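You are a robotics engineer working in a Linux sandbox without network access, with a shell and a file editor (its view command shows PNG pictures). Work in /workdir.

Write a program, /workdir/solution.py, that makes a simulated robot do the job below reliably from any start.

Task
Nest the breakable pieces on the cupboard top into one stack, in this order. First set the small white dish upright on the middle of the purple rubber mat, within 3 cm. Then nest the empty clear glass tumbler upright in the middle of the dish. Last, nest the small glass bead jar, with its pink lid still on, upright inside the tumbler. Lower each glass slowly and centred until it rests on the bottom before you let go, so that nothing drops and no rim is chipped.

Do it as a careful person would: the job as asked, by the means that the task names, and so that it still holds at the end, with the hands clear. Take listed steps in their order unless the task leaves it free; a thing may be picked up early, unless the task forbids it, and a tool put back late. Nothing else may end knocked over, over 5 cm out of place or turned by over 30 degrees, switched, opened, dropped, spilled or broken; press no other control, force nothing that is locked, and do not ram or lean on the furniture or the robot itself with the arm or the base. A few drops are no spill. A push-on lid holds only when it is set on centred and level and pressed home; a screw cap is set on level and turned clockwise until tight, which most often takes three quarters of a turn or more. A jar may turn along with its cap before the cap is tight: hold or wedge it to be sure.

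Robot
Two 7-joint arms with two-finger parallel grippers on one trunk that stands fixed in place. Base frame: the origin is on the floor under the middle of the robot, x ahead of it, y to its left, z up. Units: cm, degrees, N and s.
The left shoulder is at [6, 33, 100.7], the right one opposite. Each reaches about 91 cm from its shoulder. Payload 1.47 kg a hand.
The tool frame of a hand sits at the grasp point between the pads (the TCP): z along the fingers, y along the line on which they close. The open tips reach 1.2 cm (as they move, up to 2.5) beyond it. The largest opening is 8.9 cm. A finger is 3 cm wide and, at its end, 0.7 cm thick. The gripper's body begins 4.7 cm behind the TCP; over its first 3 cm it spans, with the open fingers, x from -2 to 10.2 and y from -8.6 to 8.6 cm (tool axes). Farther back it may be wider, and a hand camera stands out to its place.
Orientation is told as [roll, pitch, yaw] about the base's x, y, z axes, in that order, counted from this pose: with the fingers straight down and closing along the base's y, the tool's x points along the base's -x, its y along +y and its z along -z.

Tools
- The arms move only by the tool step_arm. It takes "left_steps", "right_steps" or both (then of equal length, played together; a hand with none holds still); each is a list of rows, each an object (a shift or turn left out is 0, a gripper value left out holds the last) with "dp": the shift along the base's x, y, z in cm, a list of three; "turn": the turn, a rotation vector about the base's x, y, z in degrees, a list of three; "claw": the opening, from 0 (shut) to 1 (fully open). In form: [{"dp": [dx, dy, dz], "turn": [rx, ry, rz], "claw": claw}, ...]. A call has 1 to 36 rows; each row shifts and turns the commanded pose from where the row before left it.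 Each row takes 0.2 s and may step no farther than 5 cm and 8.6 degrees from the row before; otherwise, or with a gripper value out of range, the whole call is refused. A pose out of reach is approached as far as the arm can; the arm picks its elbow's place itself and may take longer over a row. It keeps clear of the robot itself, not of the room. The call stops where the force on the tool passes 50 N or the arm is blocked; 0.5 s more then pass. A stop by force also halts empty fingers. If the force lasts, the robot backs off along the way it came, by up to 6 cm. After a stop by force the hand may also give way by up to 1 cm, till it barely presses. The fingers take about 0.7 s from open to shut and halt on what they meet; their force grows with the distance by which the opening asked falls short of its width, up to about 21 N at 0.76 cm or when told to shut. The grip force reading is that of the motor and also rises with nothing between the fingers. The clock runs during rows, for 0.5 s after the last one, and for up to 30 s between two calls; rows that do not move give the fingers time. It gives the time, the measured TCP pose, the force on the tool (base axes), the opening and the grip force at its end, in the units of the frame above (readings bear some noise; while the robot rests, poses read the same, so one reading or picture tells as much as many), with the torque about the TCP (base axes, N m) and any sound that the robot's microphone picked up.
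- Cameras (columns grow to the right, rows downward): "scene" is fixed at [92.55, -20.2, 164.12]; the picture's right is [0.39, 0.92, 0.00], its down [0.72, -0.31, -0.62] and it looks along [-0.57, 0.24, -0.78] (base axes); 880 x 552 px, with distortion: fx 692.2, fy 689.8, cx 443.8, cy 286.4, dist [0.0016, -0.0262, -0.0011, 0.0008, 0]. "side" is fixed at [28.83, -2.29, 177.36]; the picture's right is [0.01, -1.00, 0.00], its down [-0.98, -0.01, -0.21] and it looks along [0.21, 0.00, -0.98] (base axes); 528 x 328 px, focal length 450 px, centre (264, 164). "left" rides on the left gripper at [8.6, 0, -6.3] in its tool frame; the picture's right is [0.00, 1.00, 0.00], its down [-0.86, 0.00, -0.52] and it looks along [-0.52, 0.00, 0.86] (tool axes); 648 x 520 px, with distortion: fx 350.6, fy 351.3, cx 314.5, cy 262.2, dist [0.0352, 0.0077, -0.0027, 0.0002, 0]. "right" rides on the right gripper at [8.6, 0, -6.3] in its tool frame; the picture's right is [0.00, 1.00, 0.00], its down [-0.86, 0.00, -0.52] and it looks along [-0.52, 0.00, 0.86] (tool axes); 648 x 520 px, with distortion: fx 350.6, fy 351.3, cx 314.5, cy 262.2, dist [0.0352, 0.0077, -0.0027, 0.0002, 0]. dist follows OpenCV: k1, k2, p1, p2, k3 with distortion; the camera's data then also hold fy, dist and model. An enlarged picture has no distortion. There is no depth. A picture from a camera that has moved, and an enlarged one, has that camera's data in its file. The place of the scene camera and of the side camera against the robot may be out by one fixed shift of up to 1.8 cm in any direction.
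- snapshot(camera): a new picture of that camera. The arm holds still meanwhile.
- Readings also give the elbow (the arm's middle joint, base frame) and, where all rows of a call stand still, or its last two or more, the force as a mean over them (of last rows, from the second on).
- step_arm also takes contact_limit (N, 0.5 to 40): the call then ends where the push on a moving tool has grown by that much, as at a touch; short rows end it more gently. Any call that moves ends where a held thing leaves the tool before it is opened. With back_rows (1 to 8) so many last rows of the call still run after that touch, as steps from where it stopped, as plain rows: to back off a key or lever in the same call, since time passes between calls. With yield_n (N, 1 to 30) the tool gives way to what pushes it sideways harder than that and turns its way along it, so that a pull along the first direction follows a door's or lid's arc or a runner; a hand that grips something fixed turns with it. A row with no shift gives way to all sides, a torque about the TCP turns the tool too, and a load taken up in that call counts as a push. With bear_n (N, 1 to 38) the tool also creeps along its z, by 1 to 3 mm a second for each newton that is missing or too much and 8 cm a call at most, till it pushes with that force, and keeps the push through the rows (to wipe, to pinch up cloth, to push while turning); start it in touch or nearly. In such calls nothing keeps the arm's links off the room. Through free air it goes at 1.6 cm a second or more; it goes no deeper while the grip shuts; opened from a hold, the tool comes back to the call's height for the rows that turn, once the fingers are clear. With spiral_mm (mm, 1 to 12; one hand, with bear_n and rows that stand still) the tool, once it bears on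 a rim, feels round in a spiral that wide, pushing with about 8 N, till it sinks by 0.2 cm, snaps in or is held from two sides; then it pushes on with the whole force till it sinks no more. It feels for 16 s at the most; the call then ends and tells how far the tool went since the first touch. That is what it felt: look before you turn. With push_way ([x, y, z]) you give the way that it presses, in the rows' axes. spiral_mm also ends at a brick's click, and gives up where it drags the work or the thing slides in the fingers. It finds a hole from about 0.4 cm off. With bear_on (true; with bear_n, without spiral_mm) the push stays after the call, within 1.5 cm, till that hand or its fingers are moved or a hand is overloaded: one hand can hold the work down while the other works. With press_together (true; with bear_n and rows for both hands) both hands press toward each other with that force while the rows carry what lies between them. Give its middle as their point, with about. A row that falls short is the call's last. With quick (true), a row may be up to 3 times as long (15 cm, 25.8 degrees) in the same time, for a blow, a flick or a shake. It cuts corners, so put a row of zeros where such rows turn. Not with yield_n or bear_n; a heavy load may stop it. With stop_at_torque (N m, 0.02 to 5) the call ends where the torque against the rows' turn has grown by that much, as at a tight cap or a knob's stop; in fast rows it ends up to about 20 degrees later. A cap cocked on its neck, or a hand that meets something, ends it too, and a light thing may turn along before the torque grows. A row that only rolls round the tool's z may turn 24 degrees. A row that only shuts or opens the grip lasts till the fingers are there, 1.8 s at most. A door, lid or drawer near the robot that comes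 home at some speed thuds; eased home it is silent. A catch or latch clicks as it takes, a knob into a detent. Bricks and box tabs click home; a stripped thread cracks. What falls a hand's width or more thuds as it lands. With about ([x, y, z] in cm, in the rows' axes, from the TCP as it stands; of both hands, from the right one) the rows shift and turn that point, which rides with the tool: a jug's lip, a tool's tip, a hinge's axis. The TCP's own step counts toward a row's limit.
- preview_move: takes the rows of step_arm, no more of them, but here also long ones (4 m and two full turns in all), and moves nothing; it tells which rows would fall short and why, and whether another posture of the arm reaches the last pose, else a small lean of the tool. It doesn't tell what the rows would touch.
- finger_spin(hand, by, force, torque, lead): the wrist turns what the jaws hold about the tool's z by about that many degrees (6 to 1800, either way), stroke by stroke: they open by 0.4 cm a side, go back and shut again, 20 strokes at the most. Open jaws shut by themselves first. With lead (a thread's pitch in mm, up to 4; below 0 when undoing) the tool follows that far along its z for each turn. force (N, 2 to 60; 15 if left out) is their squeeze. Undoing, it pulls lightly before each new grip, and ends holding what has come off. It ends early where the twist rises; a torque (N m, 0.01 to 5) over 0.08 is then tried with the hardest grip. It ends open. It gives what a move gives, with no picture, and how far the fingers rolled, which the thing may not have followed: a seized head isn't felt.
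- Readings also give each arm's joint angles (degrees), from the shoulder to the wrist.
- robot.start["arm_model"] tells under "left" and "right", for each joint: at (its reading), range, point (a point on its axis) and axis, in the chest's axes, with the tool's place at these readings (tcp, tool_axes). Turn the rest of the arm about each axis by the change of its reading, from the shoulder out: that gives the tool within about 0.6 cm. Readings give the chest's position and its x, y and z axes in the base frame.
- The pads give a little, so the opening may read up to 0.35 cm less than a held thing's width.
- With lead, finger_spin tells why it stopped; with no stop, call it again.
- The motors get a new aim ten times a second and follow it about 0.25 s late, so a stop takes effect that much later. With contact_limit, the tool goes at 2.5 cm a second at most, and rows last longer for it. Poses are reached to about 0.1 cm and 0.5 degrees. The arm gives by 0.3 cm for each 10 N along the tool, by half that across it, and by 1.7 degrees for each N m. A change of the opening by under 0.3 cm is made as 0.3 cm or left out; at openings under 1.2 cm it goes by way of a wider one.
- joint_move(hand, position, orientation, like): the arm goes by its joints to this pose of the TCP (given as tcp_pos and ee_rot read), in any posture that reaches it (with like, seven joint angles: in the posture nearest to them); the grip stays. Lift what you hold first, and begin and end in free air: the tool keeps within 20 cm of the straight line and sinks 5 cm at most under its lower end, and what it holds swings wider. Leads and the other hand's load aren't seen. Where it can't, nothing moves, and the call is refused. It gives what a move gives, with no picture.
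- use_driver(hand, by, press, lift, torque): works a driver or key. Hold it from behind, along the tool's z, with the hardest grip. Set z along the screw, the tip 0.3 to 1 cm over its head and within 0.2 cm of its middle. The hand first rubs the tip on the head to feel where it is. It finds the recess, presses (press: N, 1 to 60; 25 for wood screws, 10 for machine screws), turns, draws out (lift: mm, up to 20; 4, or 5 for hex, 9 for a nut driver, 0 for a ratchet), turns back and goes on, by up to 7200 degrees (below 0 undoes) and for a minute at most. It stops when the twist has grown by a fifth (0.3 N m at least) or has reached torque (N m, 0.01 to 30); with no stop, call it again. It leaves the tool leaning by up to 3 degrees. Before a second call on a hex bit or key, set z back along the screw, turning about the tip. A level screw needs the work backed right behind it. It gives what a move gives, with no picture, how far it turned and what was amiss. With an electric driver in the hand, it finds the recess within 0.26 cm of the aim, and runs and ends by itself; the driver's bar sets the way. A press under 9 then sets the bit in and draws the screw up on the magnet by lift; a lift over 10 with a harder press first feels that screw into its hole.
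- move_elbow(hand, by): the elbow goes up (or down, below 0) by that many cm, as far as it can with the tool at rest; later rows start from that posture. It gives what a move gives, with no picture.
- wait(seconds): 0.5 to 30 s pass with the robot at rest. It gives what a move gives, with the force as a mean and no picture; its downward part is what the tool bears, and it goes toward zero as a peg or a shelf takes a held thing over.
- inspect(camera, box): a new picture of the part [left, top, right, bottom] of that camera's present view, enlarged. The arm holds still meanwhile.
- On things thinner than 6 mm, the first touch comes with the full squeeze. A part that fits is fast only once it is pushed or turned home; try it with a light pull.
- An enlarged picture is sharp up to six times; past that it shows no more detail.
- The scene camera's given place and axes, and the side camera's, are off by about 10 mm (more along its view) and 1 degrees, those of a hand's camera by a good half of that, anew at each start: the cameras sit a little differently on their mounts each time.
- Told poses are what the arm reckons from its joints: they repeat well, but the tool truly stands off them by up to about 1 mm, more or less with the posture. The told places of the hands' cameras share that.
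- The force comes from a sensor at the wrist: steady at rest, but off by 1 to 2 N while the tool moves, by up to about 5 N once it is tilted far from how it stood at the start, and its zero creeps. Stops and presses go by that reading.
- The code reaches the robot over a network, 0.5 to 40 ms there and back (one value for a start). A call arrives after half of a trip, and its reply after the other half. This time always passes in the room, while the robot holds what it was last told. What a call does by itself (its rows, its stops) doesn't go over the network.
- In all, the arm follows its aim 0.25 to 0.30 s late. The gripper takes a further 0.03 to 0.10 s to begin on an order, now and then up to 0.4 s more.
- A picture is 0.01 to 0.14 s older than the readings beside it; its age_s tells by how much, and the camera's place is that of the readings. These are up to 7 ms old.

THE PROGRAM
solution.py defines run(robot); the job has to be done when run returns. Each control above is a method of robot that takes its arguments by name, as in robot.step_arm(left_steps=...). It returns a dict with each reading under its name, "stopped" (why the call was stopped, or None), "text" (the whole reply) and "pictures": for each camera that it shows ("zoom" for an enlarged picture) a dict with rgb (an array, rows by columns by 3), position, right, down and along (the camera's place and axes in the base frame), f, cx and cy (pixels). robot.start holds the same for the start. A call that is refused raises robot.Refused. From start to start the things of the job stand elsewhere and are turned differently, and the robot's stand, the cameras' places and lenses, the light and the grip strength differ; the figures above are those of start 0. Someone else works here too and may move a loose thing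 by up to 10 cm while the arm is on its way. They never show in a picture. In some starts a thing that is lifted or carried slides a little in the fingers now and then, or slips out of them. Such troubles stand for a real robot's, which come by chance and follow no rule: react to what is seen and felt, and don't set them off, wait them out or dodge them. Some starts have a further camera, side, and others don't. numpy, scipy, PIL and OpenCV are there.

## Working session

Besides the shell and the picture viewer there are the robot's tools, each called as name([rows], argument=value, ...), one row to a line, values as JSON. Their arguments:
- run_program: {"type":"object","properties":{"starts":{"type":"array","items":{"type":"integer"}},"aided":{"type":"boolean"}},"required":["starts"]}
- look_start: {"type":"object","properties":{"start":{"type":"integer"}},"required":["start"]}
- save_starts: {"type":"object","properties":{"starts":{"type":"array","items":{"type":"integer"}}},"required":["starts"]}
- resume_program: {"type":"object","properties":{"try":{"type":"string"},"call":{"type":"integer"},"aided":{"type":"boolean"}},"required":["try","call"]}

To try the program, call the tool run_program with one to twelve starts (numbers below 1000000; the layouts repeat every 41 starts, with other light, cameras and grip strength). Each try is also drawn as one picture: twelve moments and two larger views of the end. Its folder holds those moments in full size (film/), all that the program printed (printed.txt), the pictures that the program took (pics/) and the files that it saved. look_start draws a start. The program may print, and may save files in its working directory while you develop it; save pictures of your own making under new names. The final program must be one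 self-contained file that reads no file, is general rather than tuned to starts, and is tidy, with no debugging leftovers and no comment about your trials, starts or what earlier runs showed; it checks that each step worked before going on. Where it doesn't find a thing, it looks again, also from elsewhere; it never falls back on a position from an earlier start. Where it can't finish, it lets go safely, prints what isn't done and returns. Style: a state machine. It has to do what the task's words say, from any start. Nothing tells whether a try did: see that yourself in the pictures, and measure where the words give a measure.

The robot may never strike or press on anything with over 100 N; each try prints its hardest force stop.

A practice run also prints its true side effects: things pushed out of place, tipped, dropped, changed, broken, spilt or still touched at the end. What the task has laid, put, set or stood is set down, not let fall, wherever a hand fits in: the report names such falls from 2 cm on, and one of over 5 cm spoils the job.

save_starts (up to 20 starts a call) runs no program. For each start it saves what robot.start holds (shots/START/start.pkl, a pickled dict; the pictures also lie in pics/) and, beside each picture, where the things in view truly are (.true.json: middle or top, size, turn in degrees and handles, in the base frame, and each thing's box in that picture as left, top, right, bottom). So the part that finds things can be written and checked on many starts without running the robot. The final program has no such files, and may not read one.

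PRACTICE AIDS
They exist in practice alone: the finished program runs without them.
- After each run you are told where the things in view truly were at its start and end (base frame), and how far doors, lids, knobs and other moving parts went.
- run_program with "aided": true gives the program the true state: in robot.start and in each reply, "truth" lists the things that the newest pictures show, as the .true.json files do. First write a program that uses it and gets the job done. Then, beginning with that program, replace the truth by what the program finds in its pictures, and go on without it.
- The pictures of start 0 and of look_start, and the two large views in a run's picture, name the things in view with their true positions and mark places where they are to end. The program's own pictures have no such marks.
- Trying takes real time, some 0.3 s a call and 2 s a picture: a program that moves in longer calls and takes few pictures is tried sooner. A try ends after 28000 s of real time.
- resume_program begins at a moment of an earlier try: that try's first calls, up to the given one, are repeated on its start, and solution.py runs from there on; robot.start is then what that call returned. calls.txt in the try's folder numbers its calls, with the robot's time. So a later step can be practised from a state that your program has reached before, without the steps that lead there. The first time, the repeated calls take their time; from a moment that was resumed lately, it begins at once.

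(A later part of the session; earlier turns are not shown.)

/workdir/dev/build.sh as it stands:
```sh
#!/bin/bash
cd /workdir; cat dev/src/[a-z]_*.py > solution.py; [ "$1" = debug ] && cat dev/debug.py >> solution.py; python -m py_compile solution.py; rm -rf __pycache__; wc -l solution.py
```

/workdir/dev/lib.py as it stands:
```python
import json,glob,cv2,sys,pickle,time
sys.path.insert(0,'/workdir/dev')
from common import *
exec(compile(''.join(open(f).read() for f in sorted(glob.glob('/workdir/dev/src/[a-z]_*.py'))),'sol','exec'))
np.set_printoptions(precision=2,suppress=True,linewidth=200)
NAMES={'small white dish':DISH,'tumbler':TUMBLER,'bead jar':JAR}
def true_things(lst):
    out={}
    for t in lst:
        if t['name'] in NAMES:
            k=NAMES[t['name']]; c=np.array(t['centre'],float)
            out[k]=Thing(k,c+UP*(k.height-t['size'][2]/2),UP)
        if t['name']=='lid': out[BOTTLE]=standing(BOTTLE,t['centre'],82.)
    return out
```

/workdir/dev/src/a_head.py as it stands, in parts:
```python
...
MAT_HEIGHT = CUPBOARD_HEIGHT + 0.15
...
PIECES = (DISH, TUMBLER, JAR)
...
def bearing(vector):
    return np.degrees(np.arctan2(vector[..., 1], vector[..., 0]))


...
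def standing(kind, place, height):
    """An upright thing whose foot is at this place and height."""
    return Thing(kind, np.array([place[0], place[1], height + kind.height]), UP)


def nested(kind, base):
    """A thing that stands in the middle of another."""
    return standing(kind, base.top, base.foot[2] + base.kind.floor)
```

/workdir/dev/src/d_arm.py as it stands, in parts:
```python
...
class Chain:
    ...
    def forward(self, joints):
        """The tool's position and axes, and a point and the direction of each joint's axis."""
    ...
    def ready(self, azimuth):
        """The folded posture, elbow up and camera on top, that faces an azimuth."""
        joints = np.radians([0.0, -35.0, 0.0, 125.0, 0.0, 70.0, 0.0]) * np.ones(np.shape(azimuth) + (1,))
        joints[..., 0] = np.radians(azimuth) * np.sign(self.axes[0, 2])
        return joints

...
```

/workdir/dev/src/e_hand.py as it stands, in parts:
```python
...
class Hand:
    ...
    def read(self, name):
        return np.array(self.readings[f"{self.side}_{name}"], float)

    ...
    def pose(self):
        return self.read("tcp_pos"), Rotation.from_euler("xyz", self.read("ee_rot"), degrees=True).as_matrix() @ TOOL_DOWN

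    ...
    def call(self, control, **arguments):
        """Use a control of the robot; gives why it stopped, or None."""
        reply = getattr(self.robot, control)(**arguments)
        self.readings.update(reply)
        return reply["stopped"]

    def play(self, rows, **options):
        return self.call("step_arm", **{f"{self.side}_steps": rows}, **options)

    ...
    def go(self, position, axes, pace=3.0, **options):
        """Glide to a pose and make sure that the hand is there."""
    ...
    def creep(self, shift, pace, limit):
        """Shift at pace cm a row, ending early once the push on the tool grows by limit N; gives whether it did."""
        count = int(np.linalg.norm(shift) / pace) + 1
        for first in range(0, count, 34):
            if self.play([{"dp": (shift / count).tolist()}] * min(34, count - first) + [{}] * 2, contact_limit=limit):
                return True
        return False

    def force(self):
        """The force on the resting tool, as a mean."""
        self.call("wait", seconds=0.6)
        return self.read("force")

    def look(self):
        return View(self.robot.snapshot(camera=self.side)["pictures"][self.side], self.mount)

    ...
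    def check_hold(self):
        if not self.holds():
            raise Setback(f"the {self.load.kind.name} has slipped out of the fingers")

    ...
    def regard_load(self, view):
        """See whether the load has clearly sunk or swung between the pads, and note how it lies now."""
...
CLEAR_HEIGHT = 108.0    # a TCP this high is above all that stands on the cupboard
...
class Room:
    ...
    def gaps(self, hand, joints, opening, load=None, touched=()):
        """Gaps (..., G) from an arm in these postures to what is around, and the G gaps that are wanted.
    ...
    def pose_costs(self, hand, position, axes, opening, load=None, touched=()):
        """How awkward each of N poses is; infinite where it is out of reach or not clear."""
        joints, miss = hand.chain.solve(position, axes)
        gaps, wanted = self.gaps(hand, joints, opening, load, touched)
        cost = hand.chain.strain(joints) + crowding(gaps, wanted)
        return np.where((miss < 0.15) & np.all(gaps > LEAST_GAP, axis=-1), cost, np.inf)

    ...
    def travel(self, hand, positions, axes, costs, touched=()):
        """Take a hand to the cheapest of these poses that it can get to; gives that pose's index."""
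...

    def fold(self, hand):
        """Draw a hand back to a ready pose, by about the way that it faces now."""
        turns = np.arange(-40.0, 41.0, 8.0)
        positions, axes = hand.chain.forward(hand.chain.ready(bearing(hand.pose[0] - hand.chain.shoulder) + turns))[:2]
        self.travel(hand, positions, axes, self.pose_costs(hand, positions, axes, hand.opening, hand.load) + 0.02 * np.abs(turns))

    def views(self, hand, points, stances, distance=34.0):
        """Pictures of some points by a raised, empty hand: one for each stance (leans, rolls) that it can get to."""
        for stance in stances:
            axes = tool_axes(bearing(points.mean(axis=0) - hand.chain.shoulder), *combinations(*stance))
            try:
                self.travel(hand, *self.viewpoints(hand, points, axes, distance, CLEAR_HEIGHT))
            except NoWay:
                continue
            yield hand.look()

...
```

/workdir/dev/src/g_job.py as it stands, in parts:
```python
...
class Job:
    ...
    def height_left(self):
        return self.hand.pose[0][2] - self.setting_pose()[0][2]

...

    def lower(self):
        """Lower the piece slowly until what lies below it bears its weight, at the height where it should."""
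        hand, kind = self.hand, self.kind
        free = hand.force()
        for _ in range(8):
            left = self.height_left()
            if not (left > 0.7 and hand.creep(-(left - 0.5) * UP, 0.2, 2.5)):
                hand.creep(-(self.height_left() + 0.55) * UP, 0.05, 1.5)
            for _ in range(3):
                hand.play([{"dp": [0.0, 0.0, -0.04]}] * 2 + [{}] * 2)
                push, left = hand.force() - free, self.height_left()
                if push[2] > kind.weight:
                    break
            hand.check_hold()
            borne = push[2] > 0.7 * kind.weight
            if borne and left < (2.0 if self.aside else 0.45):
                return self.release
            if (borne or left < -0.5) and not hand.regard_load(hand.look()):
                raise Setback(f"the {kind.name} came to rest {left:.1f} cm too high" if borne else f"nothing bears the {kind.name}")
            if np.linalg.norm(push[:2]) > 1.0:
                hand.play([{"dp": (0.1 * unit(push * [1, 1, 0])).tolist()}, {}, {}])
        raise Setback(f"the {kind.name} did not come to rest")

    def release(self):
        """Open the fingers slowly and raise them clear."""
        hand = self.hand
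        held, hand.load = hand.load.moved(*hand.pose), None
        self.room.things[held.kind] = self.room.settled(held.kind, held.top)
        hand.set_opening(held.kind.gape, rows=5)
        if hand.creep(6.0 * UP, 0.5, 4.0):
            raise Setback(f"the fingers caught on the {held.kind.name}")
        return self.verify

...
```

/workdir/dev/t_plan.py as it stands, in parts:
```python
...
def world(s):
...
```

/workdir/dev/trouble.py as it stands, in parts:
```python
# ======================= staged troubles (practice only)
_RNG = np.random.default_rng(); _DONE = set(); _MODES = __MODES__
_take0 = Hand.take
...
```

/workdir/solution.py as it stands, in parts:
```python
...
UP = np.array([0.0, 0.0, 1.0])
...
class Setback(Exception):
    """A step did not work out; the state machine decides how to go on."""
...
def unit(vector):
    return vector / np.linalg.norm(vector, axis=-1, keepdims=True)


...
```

```bash
cd /workdir/dev; cat > t_fold.py <<'EOF'
from t_plan import *
room,hands=world(1033); h=hands[0]
print(room.wall, room.mat)
for i,k in enumerate(PIECES): room.things[k]=standing(k,room.mat,MAT_HEIGHT) if i==0 else nested(k,room.things[PIECES[i-1]])
q=np.radians([27,-11,-5,108,2,68,18.])
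h.call('x',like=np.degrees(q)); h.can_pass=lambda p:True
print(h.pose[0], room.gaps(h,q,h.opening))
turns = np.arange(-80.0, 81.0, 8.0)
goals=h.chain.ready(bearing(h.pose[0] - h.chain.shoulder) + turns)
positions, axes = h.chain.forward(goals)[:2]
c=room.pose_costs(h, positions, axes, h.opening, h.load)
for t,p,cc,g in zip(turns,positions,c,goals): print(t,p,cc,room.gaps(h,g,h.opening)[0])
print(np.degrees(hands[1].joints), hands[1].pose[0])
EOF
python t_fold.py
```

```text
(90.0, 50.0) [ 38.3  12.2 -11. ]
[ 50.52  14.36 112.1 ] (array([27.97,  4.15, 43.67, 43.1 , 25.52, 19.84, 18.94, 35.98]), array([1.2, 3.5, 5. , 5. , 2.5, 2.5, 2.5, 4. ]))
-80.0 [ -2.21  -3.43 114.87] inf [31.25 -1.91 41.99 11.14 43.23 40.53 40.61 63.35]
-72.0 [  2.94  -4.22 114.87] inf [31.25 -2.03 37.05 11.84 39.82 36.69 36.65 64.85]
-64.0 [  8.15  -4.29 114.87] inf [31.25 -1.91 32.95 14.83 36.56 32.9  32.71 66.53]
-56.0 [ 13.31  -3.63 114.87] inf [31.25 -2.02 30.06 17.45 33.56 29.29 28.91 68.33]
-48.0 [ 18.34  -2.25 114.87] inf [31.25 -2.57 28.39 19.86 30.99 26.02 25.4  68.66]
-40.0 [ 23.12  -0.19 114.87] inf [31.25 -2.84 27.89 22.74 29.03 23.32 22.41 63.83]
-32.0 [ 27.57   2.51 114.87] inf [31.25 -2.82 29.33 26.39 27.84 21.48 20.24 59.1 ]
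-24.0 [ 31.6    5.81 114.87] inf [31.25 -2.53 32.43 30.75 27.55 20.76 19.21 54.6 ]
-16.0 [ 35.14   9.64 114.87] inf [31.25 -1.96 36.79 35.91 27.55 20.75 19.15 50.5 ]
-8.0 [ 38.1   13.92 114.87] inf [31.25 -1.12 41.96 40.62 27.55 20.75 19.17 46.15]
0.0 [ 40.45  18.57 114.87] inf [31.25 -0.03 47.47 44.46 27.55 20.75 19.15 42.24]
8.0 [ 42.12  23.5  114.87] 2.4056100110915004 [31.25  1.29 51.28 48.3  27.6  20.98 19.58 39.26]
16.0 [ 43.09  28.62 114.87] 0.2378944142905003 [31.25  2.8  55.44 48.89 28.34 22.3  21.23 37.47]
24.0 [ 43.33  33.83 114.87] 0.0 [31.25  4.28 59.35 47.14 29.95 24.62 23.86 36.93]
32.0 [ 42.85  39.01 114.87] 0.3405657391080882 [31.25  2.67 62.37 45.42 32.25 27.65 27.16 36.68]
40.0 [ 41.66  44.08 114.87] inf [31.25 -1.84 64.8  43.75 35.06 31.12 30.84 37.18]
48.0 [ 39.77  48.94 114.87] inf [31.25 -6.   64.88 42.19 38.21 34.84 34.72 38.54]
56.0 [ 37.22  53.48 114.87] inf [31.25 -9.74 63.15 40.77 41.56 38.66 38.68 41.15]
64.0 [ 34.06  57.62 114.87] inf [ 31.25 -13.4   61.45  39.53  45.    42.5   42.63  44.79]
72.0 [ 30.36  61.29 114.87] inf [ 31.25 -17.64  59.82  38.5   48.45  44.64  44.3   49.18]
80.0 [ 26.19  64.4  114.87] inf [ 31.25 -21.24  58.3   37.73  47.47  43.45  43.06  53.21]
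[-12. -35.   0. 125.   0.  70.   0.] [ 42.5  -40.78 114.87]
```

```bash
cd /workdir; python - <<'EOF'
p='dev/src/g_job.py'; s=open(p).read()
old=s[s.index('    def lower(self):'):s.index('    def release(self):')]
new='''    def lower(self):
        """Lower the piece slowly until what lies below it bears its weight, at the height where it should.

        Where it rubs on a wall on its way down, it steps aside.
        """
        hand, kind = self.hand, self.kind
        free = hand.force()
        for attempt in range(10):
            left = self.height_left()
            if not (left > 0.7 and hand.creep(-(left - 0.5) * UP, 0.2, 2.5)):
                hand.creep(-(self.height_left() + 0.55) * UP, 0.05, 1.5)
            for _ in range(3):
                hand.play([{"dp": [0.0, 0.0, -0.04]}] * 2 + [{}] * 2)
                push, left = hand.force() - free, self.height_left()
                if push[2] > kind.weight:
                    break
            hand.check_hold()
            borne, sideways = push[2] > 0.7 * kind.weight, push * [1, 1, 0]
            if left > 0.2 and np.linalg.norm(sideways) > 0.7 + 0.1 * push[2] and attempt < 7:
                hand.play([{"dp": (0.1 * UP + 0.14 * unit(sideways)).tolist()}, {}, {}])
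            elif borne and left < (2.0 if self.aside else 0.45):
                return self.release
            elif (borne or left < -0.5) and not hand.regard_load(hand.look()):
                raise Setback(f"the {kind.name} came to rest {left:.1f} cm too high" if borne else f"nothing bears the {kind.name}")
        raise Setback(f"the {kind.name} did not come to rest")

'''
s=s.replace(old,new); open(p,'w').write(s)
p='dev/src/e_hand.py'; s=open(p).read()
old=s[s.index('    def fold(self, hand):'):s.index('    def views(self, hand')]
new='''    def fold(self, hand):
        """Draw a hand back to a ready pose, by about the way that it faces now; with no way there, just raise it."""
        (here, here_axes), turns = hand.pose, np.arange(-40.0, 41.0, 8.0)
        positions, axes = hand.chain.forward(hand.chain.ready(bearing(here - hand.chain.shoulder) + turns))[:2]
        try:
            self.travel(hand, positions, axes, self.pose_costs(hand, positions, axes, hand.opening, hand.load) + 0.02 * np.abs(turns))
        except NoWay:
            hand.go(here + max(CLEAR_HEIGHT + 4.0 - here[2], 0.0) * UP, here_axes, contact_limit=6.0)

'''
s=s.replace(old,new); open(p,'w').write(s)
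EOF
dev/build.sh debug; sed "s/__MODES__/['slip','slip','none']/" dev/trouble.py >> solution.py; python -m py_compile solution.py; rm -rf __pycache__
```

```text
1576 solution.py
```

run_program(starts=[1043,1044,1045,1046,1047,1048,1049,1050], aided=true)

```text
start 1043: the program ran to its end; ended at 269 s after 168 calls; force stops 0; side effects: none; picture: runs/028_start1043/film.png
truly, at the start (base frame, cm): small white dish middle [75.9, -29.8, 83.8], turned 104.0 degrees; purple embossing mat middle [55.3, -19.8, 82.1], turned 49.0 degrees; tumbler middle [75.5, 6.0, 86.6], turned 131.0 degrees; bead jar middle [68.9, -2.0, 86.6], turned -153.0 degrees; bead jar lid middle [68.9, -2.0, 90.9], turned -153.0 degrees
truly, at the end (base frame, cm): small white dish middle [55.4, -19.8, 83.9], turned 106.0 degrees; purple embossing mat middle [55.3, -19.8, 82.1], turned 49.0 degrees; tumbler middle [55.4, -19.8, 87.9], turned 131.0 degrees; bead jar middle [55.4, -19.9, 89.1], turned -165.0 degrees; bead jar lid middle [55.4, -20.0, 93.4], turned -165.0 degrees
truly, parts that move: left paper cupboard door turns from 0 (shut) to 108 (open) degrees: 0 at the start, 0 to 0 on the way, 0 at the end
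Setback in carry: the right hand was stopped: staged slip
Done: dish, tumbler and jar are nested on the mat.

start 1044: the program ran to its end; ended at 505 s after 423 calls; force stops 0; side effects: brush glass tipped; picture: runs/028_start1044/film.png
truly, at the start (base frame, cm): small white dish middle [75.9, -8.9, 83.8], turned 37.0 degrees; purple embossing mat middle [63.6, 11.5, 82.1], turned 30.0 degrees; tumbler middle [80.8, 20.2, 86.6], turned 127.0 degrees; bead jar middle [87.7, 3.8, 86.6], turned 28.0 degrees
truly, at the end (base frame, cm): small white dish middle [62.4, 11.9, 83.9], turned 37.0 degrees; purple embossing mat middle [63.6, 11.5, 82.1], turned 30.0 degrees; tumbler middle [61.2, 11.3, 88.0], turned 121.0 degrees; bead jar middle [87.7, 3.8, 86.6], turned 28.0 degrees
truly, parts that move: left paper cupboard door turns from 0 (shut) to 108 (open) degrees: 0 at the start, 0 to 0 on the way, 0 at the end; small spray bottle trigger turns from 0 (shut) to 20 (open) degrees: -0 at the start, -0 to -0 on the way, -0 at the end
Setback in centre: the left hand was stopped: staged slip
Setback in carry: the left hand was stopped: staged slip
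Setback in look_again: the tumbler is no longer where it was
Setback in survey: not found: tumbler
Setback in survey: not found: tumbler
Setback in survey: not found: tumbler
Setback in survey: not found: tumbler
Setback in survey: not found: tumbler
Setback in survey: not found: tumbler
Setback in survey: not found: tumbler
Setback in survey: not found: tumbler
Setback in survey: not found: tumbler
Not done: nest the tumbler in the dish; nest the jar in the tumbler.

start 1045: the program ran to its end; ended at 337 s after 209 calls; force stops 0; side effects: none; picture: runs/028_start1045/film.png
truly, at the start (base frame, cm): small white dish middle [77.0, -1.8, 83.8], turned -100.0 degrees; purple embossing mat middle [44.1, 5.7, 82.1], turned -123.0 degrees; tumbler middle [64.1, 9.4, 86.6], turned -92.0 degrees; bead jar middle [85.6, -15.1, 86.6], turned -29.0 degrees
truly, at the end (base frame, cm): small white dish middle [44.1, 5.8, 83.9], turned -94.0 degrees; purple embossing mat middle [44.1, 5.7, 82.1], turned -123.0 degrees; tumbler middle [44.1, 5.8, 87.9], turned -94.0 degrees; bead jar middle [44.1, 5.7, 89.1], turned -30.0 degrees; bead jar lid middle [44.1, 5.7, 93.4], turned -30.0 degrees
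truly, parts that move: left paper cupboard door turns from 0 (shut) to 108 (open) degrees: 0 at the start, 0 to 0 on the way, 0 at the end
Setback in carry: the right hand was stopped: staged slip
The dish does not show where it was; planning anew.
Setback in carry: the left hand was stopped: staged slip
Done: dish, tumbler and jar are nested on the mat.

start 1046: the program ran to its end; ended at 353 s after 215 calls; force stops 0; side effects: none; picture: runs/028_start1046/film.png
truly, at the start (base frame, cm): small white dish middle [67.4, -12.4, 83.8], turned -10.0 degrees; purple embossing mat middle [46.2, 3.5, 82.1], turned -71.0 degrees; tumbler middle [58.0, 20.2, 86.6], turned 64.0 degrees; bead jar middle [76.9, 17.8, 86.6], turned -70.0 degrees
truly, at the end (base frame, cm): small white dish middle [46.1, 3.6, 83.9], turned -9.0 degrees; purple embossing mat middle [46.2, 3.5, 82.1], turned -71.0 degrees; tumbler middle [46.1, 3.6, 87.9], turned 64.0 degrees; bead jar middle [46.1, 3.7, 89.2], turned -69.0 degrees; bead jar lid middle [46.1, 3.7, 93.4], turned -69.0 degrees
truly, parts that move: left paper cupboard door turns from 0 (shut) to 108 (open) degrees: 0 at the start, 0 to 0 on the way, 0 at the end
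Setback in grip: the left hand was stopped: staged slip
Setback in grip: the right hand was stopped: staged slip
Setback in carry: the left hand was stopped: staged slip
Done: dish, tumbler and jar are nested on the mat.

start 1047: the program ran to its end; ended at 338 s after 211 calls; force stops 0; side effects: none; picture: runs/028_start1047/film.png
truly, at the start (base frame, cm): small white dish middle [58.5, -7.6, 83.8], turned 129.0 degrees; purple embossing mat middle [55.2, 8.5, 82.1], turned -45.0 degrees; tumbler middle [66.9, 31.3, 86.6], turned -27.0 degrees; bead jar middle [75.8, 22.9, 86.6], turned -158.0 degrees
truly, at the end (base frame, cm): small white dish middle [55.2, 8.5, 83.9], turned 131.0 degrees; purple embossing mat middle [55.2, 8.5, 82.1], turned -45.0 degrees; tumbler middle [55.2, 8.5, 87.9], turned -27.0 degrees; bead jar middle [55.1, 8.4, 89.1], turned -159.0 degrees; bead jar lid middle [55.1, 8.4, 93.4], turned -159.0 degrees
truly, parts that move: left paper cupboard door turns from 0 (shut) to 108 (open) degrees: 0 at the start, 0 to 0 on the way, 0 at the end
Setback in carry: the left hand was stopped: staged slip
Setback in grip: the left hand was stopped: staged slip
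Setback in grip: the left hand was stopped: staged slip
Done: dish, tumbler and jar are nested on the mat.

start 1048: the program ran to its end; ended at 581 s after 471 calls; force stops 0; side effects: bead jar tipped; brush glass was dropped, not set down; picture: runs/028_start1048/film.png
truly, at the start (base frame, cm): small white dish middle [71.1, -24.7, 83.8], turned 113.0 degrees; purple embossing mat middle [45.0, 7.6, 82.1], turned -133.0 degrees; tumbler middle [80.9, 2.0, 86.6], turned -70.0 degrees; bead jar middle [71.3, 11.6, 86.6], turned 25.0 degrees; bead jar lid middle [71.3, 11.6, 90.9], turned 25.0 degrees
truly, at the end (base frame, cm): small white dish middle [46.1, 8.2, 85.0], turned 116.0 degrees; purple embossing mat middle [45.0, 7.6, 82.1], turned -133.0 degrees; tumbler middle [47.5, 9.2, 88.4], turned -66.0 degrees; bead jar middle [72.9, 2.6, 85.0], turned 37.0 degrees
truly, parts that move: right paper cupboard door turns from 0 (shut) to 108 (open) degrees: 0 at the start, 0 to 0 on the way, 0 at the end; left paper cupboard door turns from 0 (shut) to 108 (open) degrees: 0 at the start, 0 to 0 on the way, 0 at the end; small spray bottle trigger turns from 0 (shut) to 20 (open) degrees: -0 at the start, -0 to -0 on the way, -0 at the end
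Setback in carry: the left hand was stopped: staged slip
Setback in carry: the right hand was stopped: staged slip
Setback in look_again: the jar is no longer where it was
Setback in survey: not found: jar
Setback in survey: not found: jar
Setback in survey: not found: jar
Setback in survey: not found: jar
Setback in survey: not found: jar
Setback in survey: not found: jar
Setback in survey: not found: jar
Setback in survey: not found: jar
Setback in survey: not found: jar
Not done: nest the jar in the tumbler.

start 1049: the program ran to its end; ended at 311 s after 195 calls; force stops 0; side effects: none; picture: runs/028_start1049/film.png
truly, at the start (base frame, cm): small white dish middle [71.6, -17.3, 83.8], turned -52.0 degrees; purple embossing mat middle [64.1, 4.0, 82.1], turned -125.0 degrees; tumbler middle [75.3, 21.6, 86.6], turned 113.0 degrees; bead jar middle [86.3, 5.7, 86.6], turned 107.0 degrees
truly, at the end (base frame, cm): small white dish middle [64.1, 4.0, 83.9], turned -55.0 degrees; purple embossing mat middle [64.1, 4.0, 82.1], turned -125.0 degrees; tumbler middle [64.1, 4.0, 87.9], turned 119.0 degrees; bead jar middle [64.0, 4.0, 89.1], turned 107.0 degrees
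truly, parts that move: left paper cupboard door turns from 0 (shut) to 108 (open) degrees: 0 at the start, 0 to 0 on the way, 0 at the end
Setback in carry: the right hand was stopped: staged slip
Setback in grip: the left hand was stopped: staged slip
Done: dish, tumbler and jar are nested on the mat.

start 1050: the program ran to its end; ended at 335 s after 211 calls; force stops 0; side effects: none; picture: runs/028_start1050/film.png
truly, at the start (base frame, cm): small white dish middle [75.3, -17.6, 83.8], turned 12.0 degrees; purple embossing mat middle [61.9, -1.6, 82.1], turned 134.0 degrees; tumbler middle [86.5, 8.0, 86.6], turned -147.0 degrees; bead jar middle [92.1, -15.3, 86.6], turned -151.0 degrees
truly, at the end (base frame, cm): small white dish middle [61.9, -1.7, 83.9], turned 12.0 degrees; purple embossing mat middle [61.9, -1.6, 82.1], turned 134.0 degrees; tumbler middle [61.9, -1.7, 87.9], turned -147.0 degrees; bead jar middle [61.8, -1.9, 89.1], turned -160.0 degrees
truly, parts that move: left paper cupboard door turns from 0 (shut) to 108 (open) degrees: 0 at the start, 0 to 0 on the way, 0 at the end; small spray bottle trigger turns from 0 (shut) to 20 (open) degrees: -0 at the start, -0 to -0 on the way, -0 at the end
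Setback in carry: the left hand was stopped: staged slip
Setback in carry: the right hand was stopped: staged slip
Done: dish, tumbler and jar are nested on the mat.
```

```bash
cd /workdir; dev/build.sh debug; sed "s/__MODES__/['slide','swing','both']/" dev/trouble.py >> solution.py; python -m py_compile solution.py; rm -rf __pycache__
```

```text
1576 solution.py
```

run_program(starts=[1031,1033,1042,1051,1052,1053,1058,1059], aided=true)

```text
start 1031: the program ran to its end; ended at 420 s after 259 calls; force stops 0; side effects: none; picture: runs/029_start1031/film.png
truly, at the start (base frame, cm): small white dish middle [75.7, -9.0, 83.8], turned 69.0 degrees; purple embossing mat middle [56.7, 6.0, 82.1], turned 149.0 degrees; tumbler middle [78.1, 18.0, 86.6], turned 103.0 degrees; bead jar middle [93.9, -15.8, 86.6], turned 50.0 degrees
truly, at the end (base frame, cm): small white dish middle [56.6, 6.0, 83.9], turned 71.0 degrees; purple embossing mat middle [56.7, 6.0, 82.1], turned 149.0 degrees; tumbler middle [56.6, 6.0, 87.9], turned 104.0 degrees; bead jar middle [56.3, 6.1, 89.1], turned 29.0 degrees; bead jar lid middle [56.1, 6.3, 93.4], turned 29.0 degrees
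truly, parts that move: left paper cupboard door turns from 0 (shut) to 108 (open) degrees: 0 at the start, 0 to 0 on the way, 0 at the end; small spray bottle trigger turns from 0 (shut) to 20 (open) degrees: -0 at the start, -0 to -0 on the way, -0 at the end
The dish has slid in the fingers.
The tumbler has slid in the fingers.
The jar has slid in the fingers.
Setback in lower: the jar came to rest 7.0 cm too high
Setback in lower: the jar came to rest 6.8 cm too high
Done: dish, tumbler and jar are nested on the mat.

start 1033: the program ran to its end; ended at 459 s after 299 calls; force stops 0; side effects: none; picture: runs/029_start1033/film.png
truly, at the start (base frame, cm): small white dish middle [65.3, 13.0, 83.8], turned -139.0 degrees; purple embossing mat middle [38.3, 12.2, 82.1], turned -101.0 degrees; tumbler middle [44.0, 26.9, 86.6], turned -96.0 degrees; bead jar middle [71.8, 46.6, 86.6], turned -69.0 degrees
truly, at the end (base frame, cm): small white dish middle [38.2, 12.0, 83.9], turned -138.0 degrees; purple embossing mat middle [38.3, 12.2, 82.1], turned -101.0 degrees; tumbler middle [38.2, 12.0, 87.9], turned -97.0 degrees; bead jar middle [38.0, 11.9, 89.1], turned -109.0 degrees; bead jar lid middle [37.9, 12.0, 93.4], turned -109.0 degrees; lid middle [84.0, 42.0, 103.0], turned -90.0 degrees
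truly, parts that move: left paper cupboard door turns from 0 (shut) to 108 (open) degrees: 0 at the start, 0 to 0 on the way, 0 at the end; small spray bottle trigger turns from 0 (shut) to 20 (open) degrees: -0 at the start, -0 to -0 on the way, -0 at the end
The dish does not show where it was; planning anew.
The dish has slid in the fingers.
Setback in verify: the dish was not seen in its place
Setback in verify: the dish was not seen in its place
The tumbler has slid in the fingers.
The jar has slid in the fingers.
Done: dish, tumbler and jar are nested on the mat.

start 1042: the program ran to its end; ended at 265 s after 161 calls; force stops 0; side effects: none; picture: runs/029_start1042/film.png
truly, at the start (base frame, cm): small white dish middle [78.7, -15.5, 83.8], turned -113.0 degrees; purple embossing mat middle [55.2, 13.7, 82.1], turned 28.0 degrees; tumbler middle [78.0, 29.4, 86.6], turned -34.0 degrees; bead jar middle [82.2, 7.4, 86.6], turned 8.0 degrees
truly, at the end (base frame, cm): small white dish middle [55.0, 13.6, 83.9], turned -113.0 degrees; purple embossing mat middle [55.2, 13.7, 82.1], turned 28.0 degrees; tumbler middle [55.0, 13.6, 87.9], turned -35.0 degrees; bead jar middle [54.9, 13.6, 89.2], turned 8.0 degrees; bead jar lid middle [54.9, 13.6, 93.4], turned 8.0 degrees
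truly, parts that move: right paper cupboard door turns from 0 (shut) to 108 (open) degrees: 0 at the start, 0 to 0 on the way, 0 at the end; left paper cupboard door turns from 0 (shut) to 108 (open) degrees: 0 at the start, 0 to 0 on the way, 0 at the end
The dish has slid in the fingers.
The tumbler has slid in the fingers.
The jar has slid in the fingers.
Done: dish, tumbler and jar are nested on the mat.

start 1051: the program ran to its end; ended at 282 s after 164 calls; force stops 0; side effects: none; picture: runs/029_start1051/film.png
truly, at the start (base frame, cm): small white dish middle [66.4, -10.9, 83.8], turned 162.0 degrees; purple embossing mat middle [58.7, 5.0, 82.1], turned -45.0 degrees; tumbler middle [76.2, 23.5, 86.6], turned 171.0 degrees; bead jar middle [90.1, 9.1, 86.6], turned 76.0 degrees
truly, at the end (base frame, cm): small white dish middle [58.6, 4.8, 83.9], turned 161.0 degrees; purple embossing mat middle [58.7, 5.0, 82.1], turned -45.0 degrees; tumbler middle [58.6, 4.8, 87.9], turned 169.0 degrees; bead jar middle [58.5, 5.1, 89.1], turned 66.0 degrees; bead jar lid middle [58.4, 5.1, 93.4], turned 66.0 degrees
truly, parts that move: left paper cupboard door turns from 0 (shut) to 108 (open) degrees: 0 at the start, 0 to 0 on the way, 0 at the end
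The dish has slid in the fingers.
The tumbler has slid in the fingers.
The jar has slid in the fingers.
Done: dish, tumbler and jar are nested on the mat.

start 1052: the program ran to its end; ended at 261 s after 157 calls; force stops 0; side effects: none; picture: runs/029_start1052/film.png
truly, at the start (base frame, cm): small white dish middle [78.6, -17.8, 83.8], turned 36.0 degrees; purple embossing mat middle [67.8, 5.2, 82.1], turned 38.0 degrees; tumbler middle [74.2, 19.9, 86.6], turned 21.0 degrees; bead jar middle [88.6, 6.7, 86.6], turned 109.0 degrees
truly, at the end (base frame, cm): small white dish middle [67.7, 5.2, 83.9], turned 53.0 degrees; purple embossing mat middle [67.8, 5.2, 82.1], turned 38.0 degrees; tumbler middle [67.7, 5.2, 87.9], turned 21.0 degrees; bead jar middle [67.4, 5.2, 89.1], turned 109.0 degrees
truly, parts that move: left paper cupboard door turns from 0 (shut) to 108 (open) degrees: 0 at the start, 0 to 0 on the way, 0 at the end
The dish has slid in the fingers.
The tumbler has slid in the fingers.
The jar has slid in the fingers.
Done: dish, tumbler and jar are nested on the mat.

start 1053: the program ran to its end; ended at 250 s after 154 calls; force stops 0; side effects: none; picture: runs/029_start1053/film.png
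truly, at the start (base frame, cm): small white dish middle [68.1, -37.0, 83.8], turned 69.0 degrees; purple embossing mat middle [52.0, -4.2, 82.1], turned -129.0 degrees; tumbler middle [71.1, 12.0, 86.6], turned 116.0 degrees; bead jar middle [79.1, -6.3, 86.6], turned 144.0 degrees
truly, at the end (base frame, cm): small white dish middle [52.0, -4.0, 83.9], turned 67.0 degrees; purple embossing mat middle [52.0, -4.2, 82.1], turned -129.0 degrees; tumbler middle [52.0, -4.0, 87.9], turned 116.0 degrees; bead jar middle [52.0, -4.0, 89.2], turned 144.0 degrees; bead jar lid middle [52.0, -4.0, 93.4], turned 144.0 degrees
The dish has slid in the fingers.
The tumbler has slid in the fingers.
The jar has slid in the fingers.
Done: dish, tumbler and jar are nested on the mat.

start 1058: the program ran to its end; ended at 266 s after 161 calls; force stops 0; side effects: none; picture: runs/029_start1058/film.png
truly, at the start (base frame, cm): small white dish middle [77.6, -32.2, 83.8], turned -5.0 degrees; purple embossing mat middle [55.2, -11.3, 82.1], turned -105.0 degrees; tumbler middle [87.8, 1.4, 86.6], turned 106.0 degrees; bead jar middle [78.3, -7.8, 86.6], turned 151.0 degrees
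truly, at the end (base frame, cm): small white dish middle [55.3, -11.4, 83.9], turned -5.0 degrees; purple embossing mat middle [55.2, -11.3, 82.1], turned -105.0 degrees; tumbler middle [55.3, -11.4, 87.9], turned 106.0 degrees; bead jar middle [55.4, -11.3, 89.2], turned 151.0 degrees; bead jar lid middle [55.3, -11.2, 93.4], turned 151.0 degrees
truly, parts that move: left paper cupboard door turns from 0 (shut) to 108 (open) degrees: 0 at the start, 0 to 0 on the way, 0 at the end
The dish has slid in the fingers.
The tumbler has slid in the fingers.
The jar has slid in the fingers.
Done: dish, tumbler and jar are nested on the mat.

start 1059: the program ran to its end; ended at 277 s after 169 calls; force stops 0; side effects: none; picture: runs/029_start1059/film.png
truly, at the start (base frame, cm): small white dish middle [72.4, 13.8, 83.8], turned -9.0 degrees; purple embossing mat middle [41.1, 18.8, 82.1], turned -10.0 degrees; tumbler middle [42.2, 38.5, 86.6], turned 159.0 degrees; bead jar middle [68.9, 52.0, 86.6], turned -168.0 degrees
truly, at the end (base frame, cm): small white dish middle [41.1, 18.8, 83.9], turned -1.0 degrees; purple embossing mat middle [41.1, 18.8, 82.1], turned -10.0 degrees; tumbler middle [41.1, 18.8, 87.9], turned 159.0 degrees; bead jar middle [41.1, 18.6, 89.2], turned -168.0 degrees; bead jar lid middle [41.0, 18.6, 93.4], turned -168.0 degrees
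The dish has slid in the fingers.
The tumbler has slid in the fingers.
Done: dish, tumbler and jar are nested on the mat.
```

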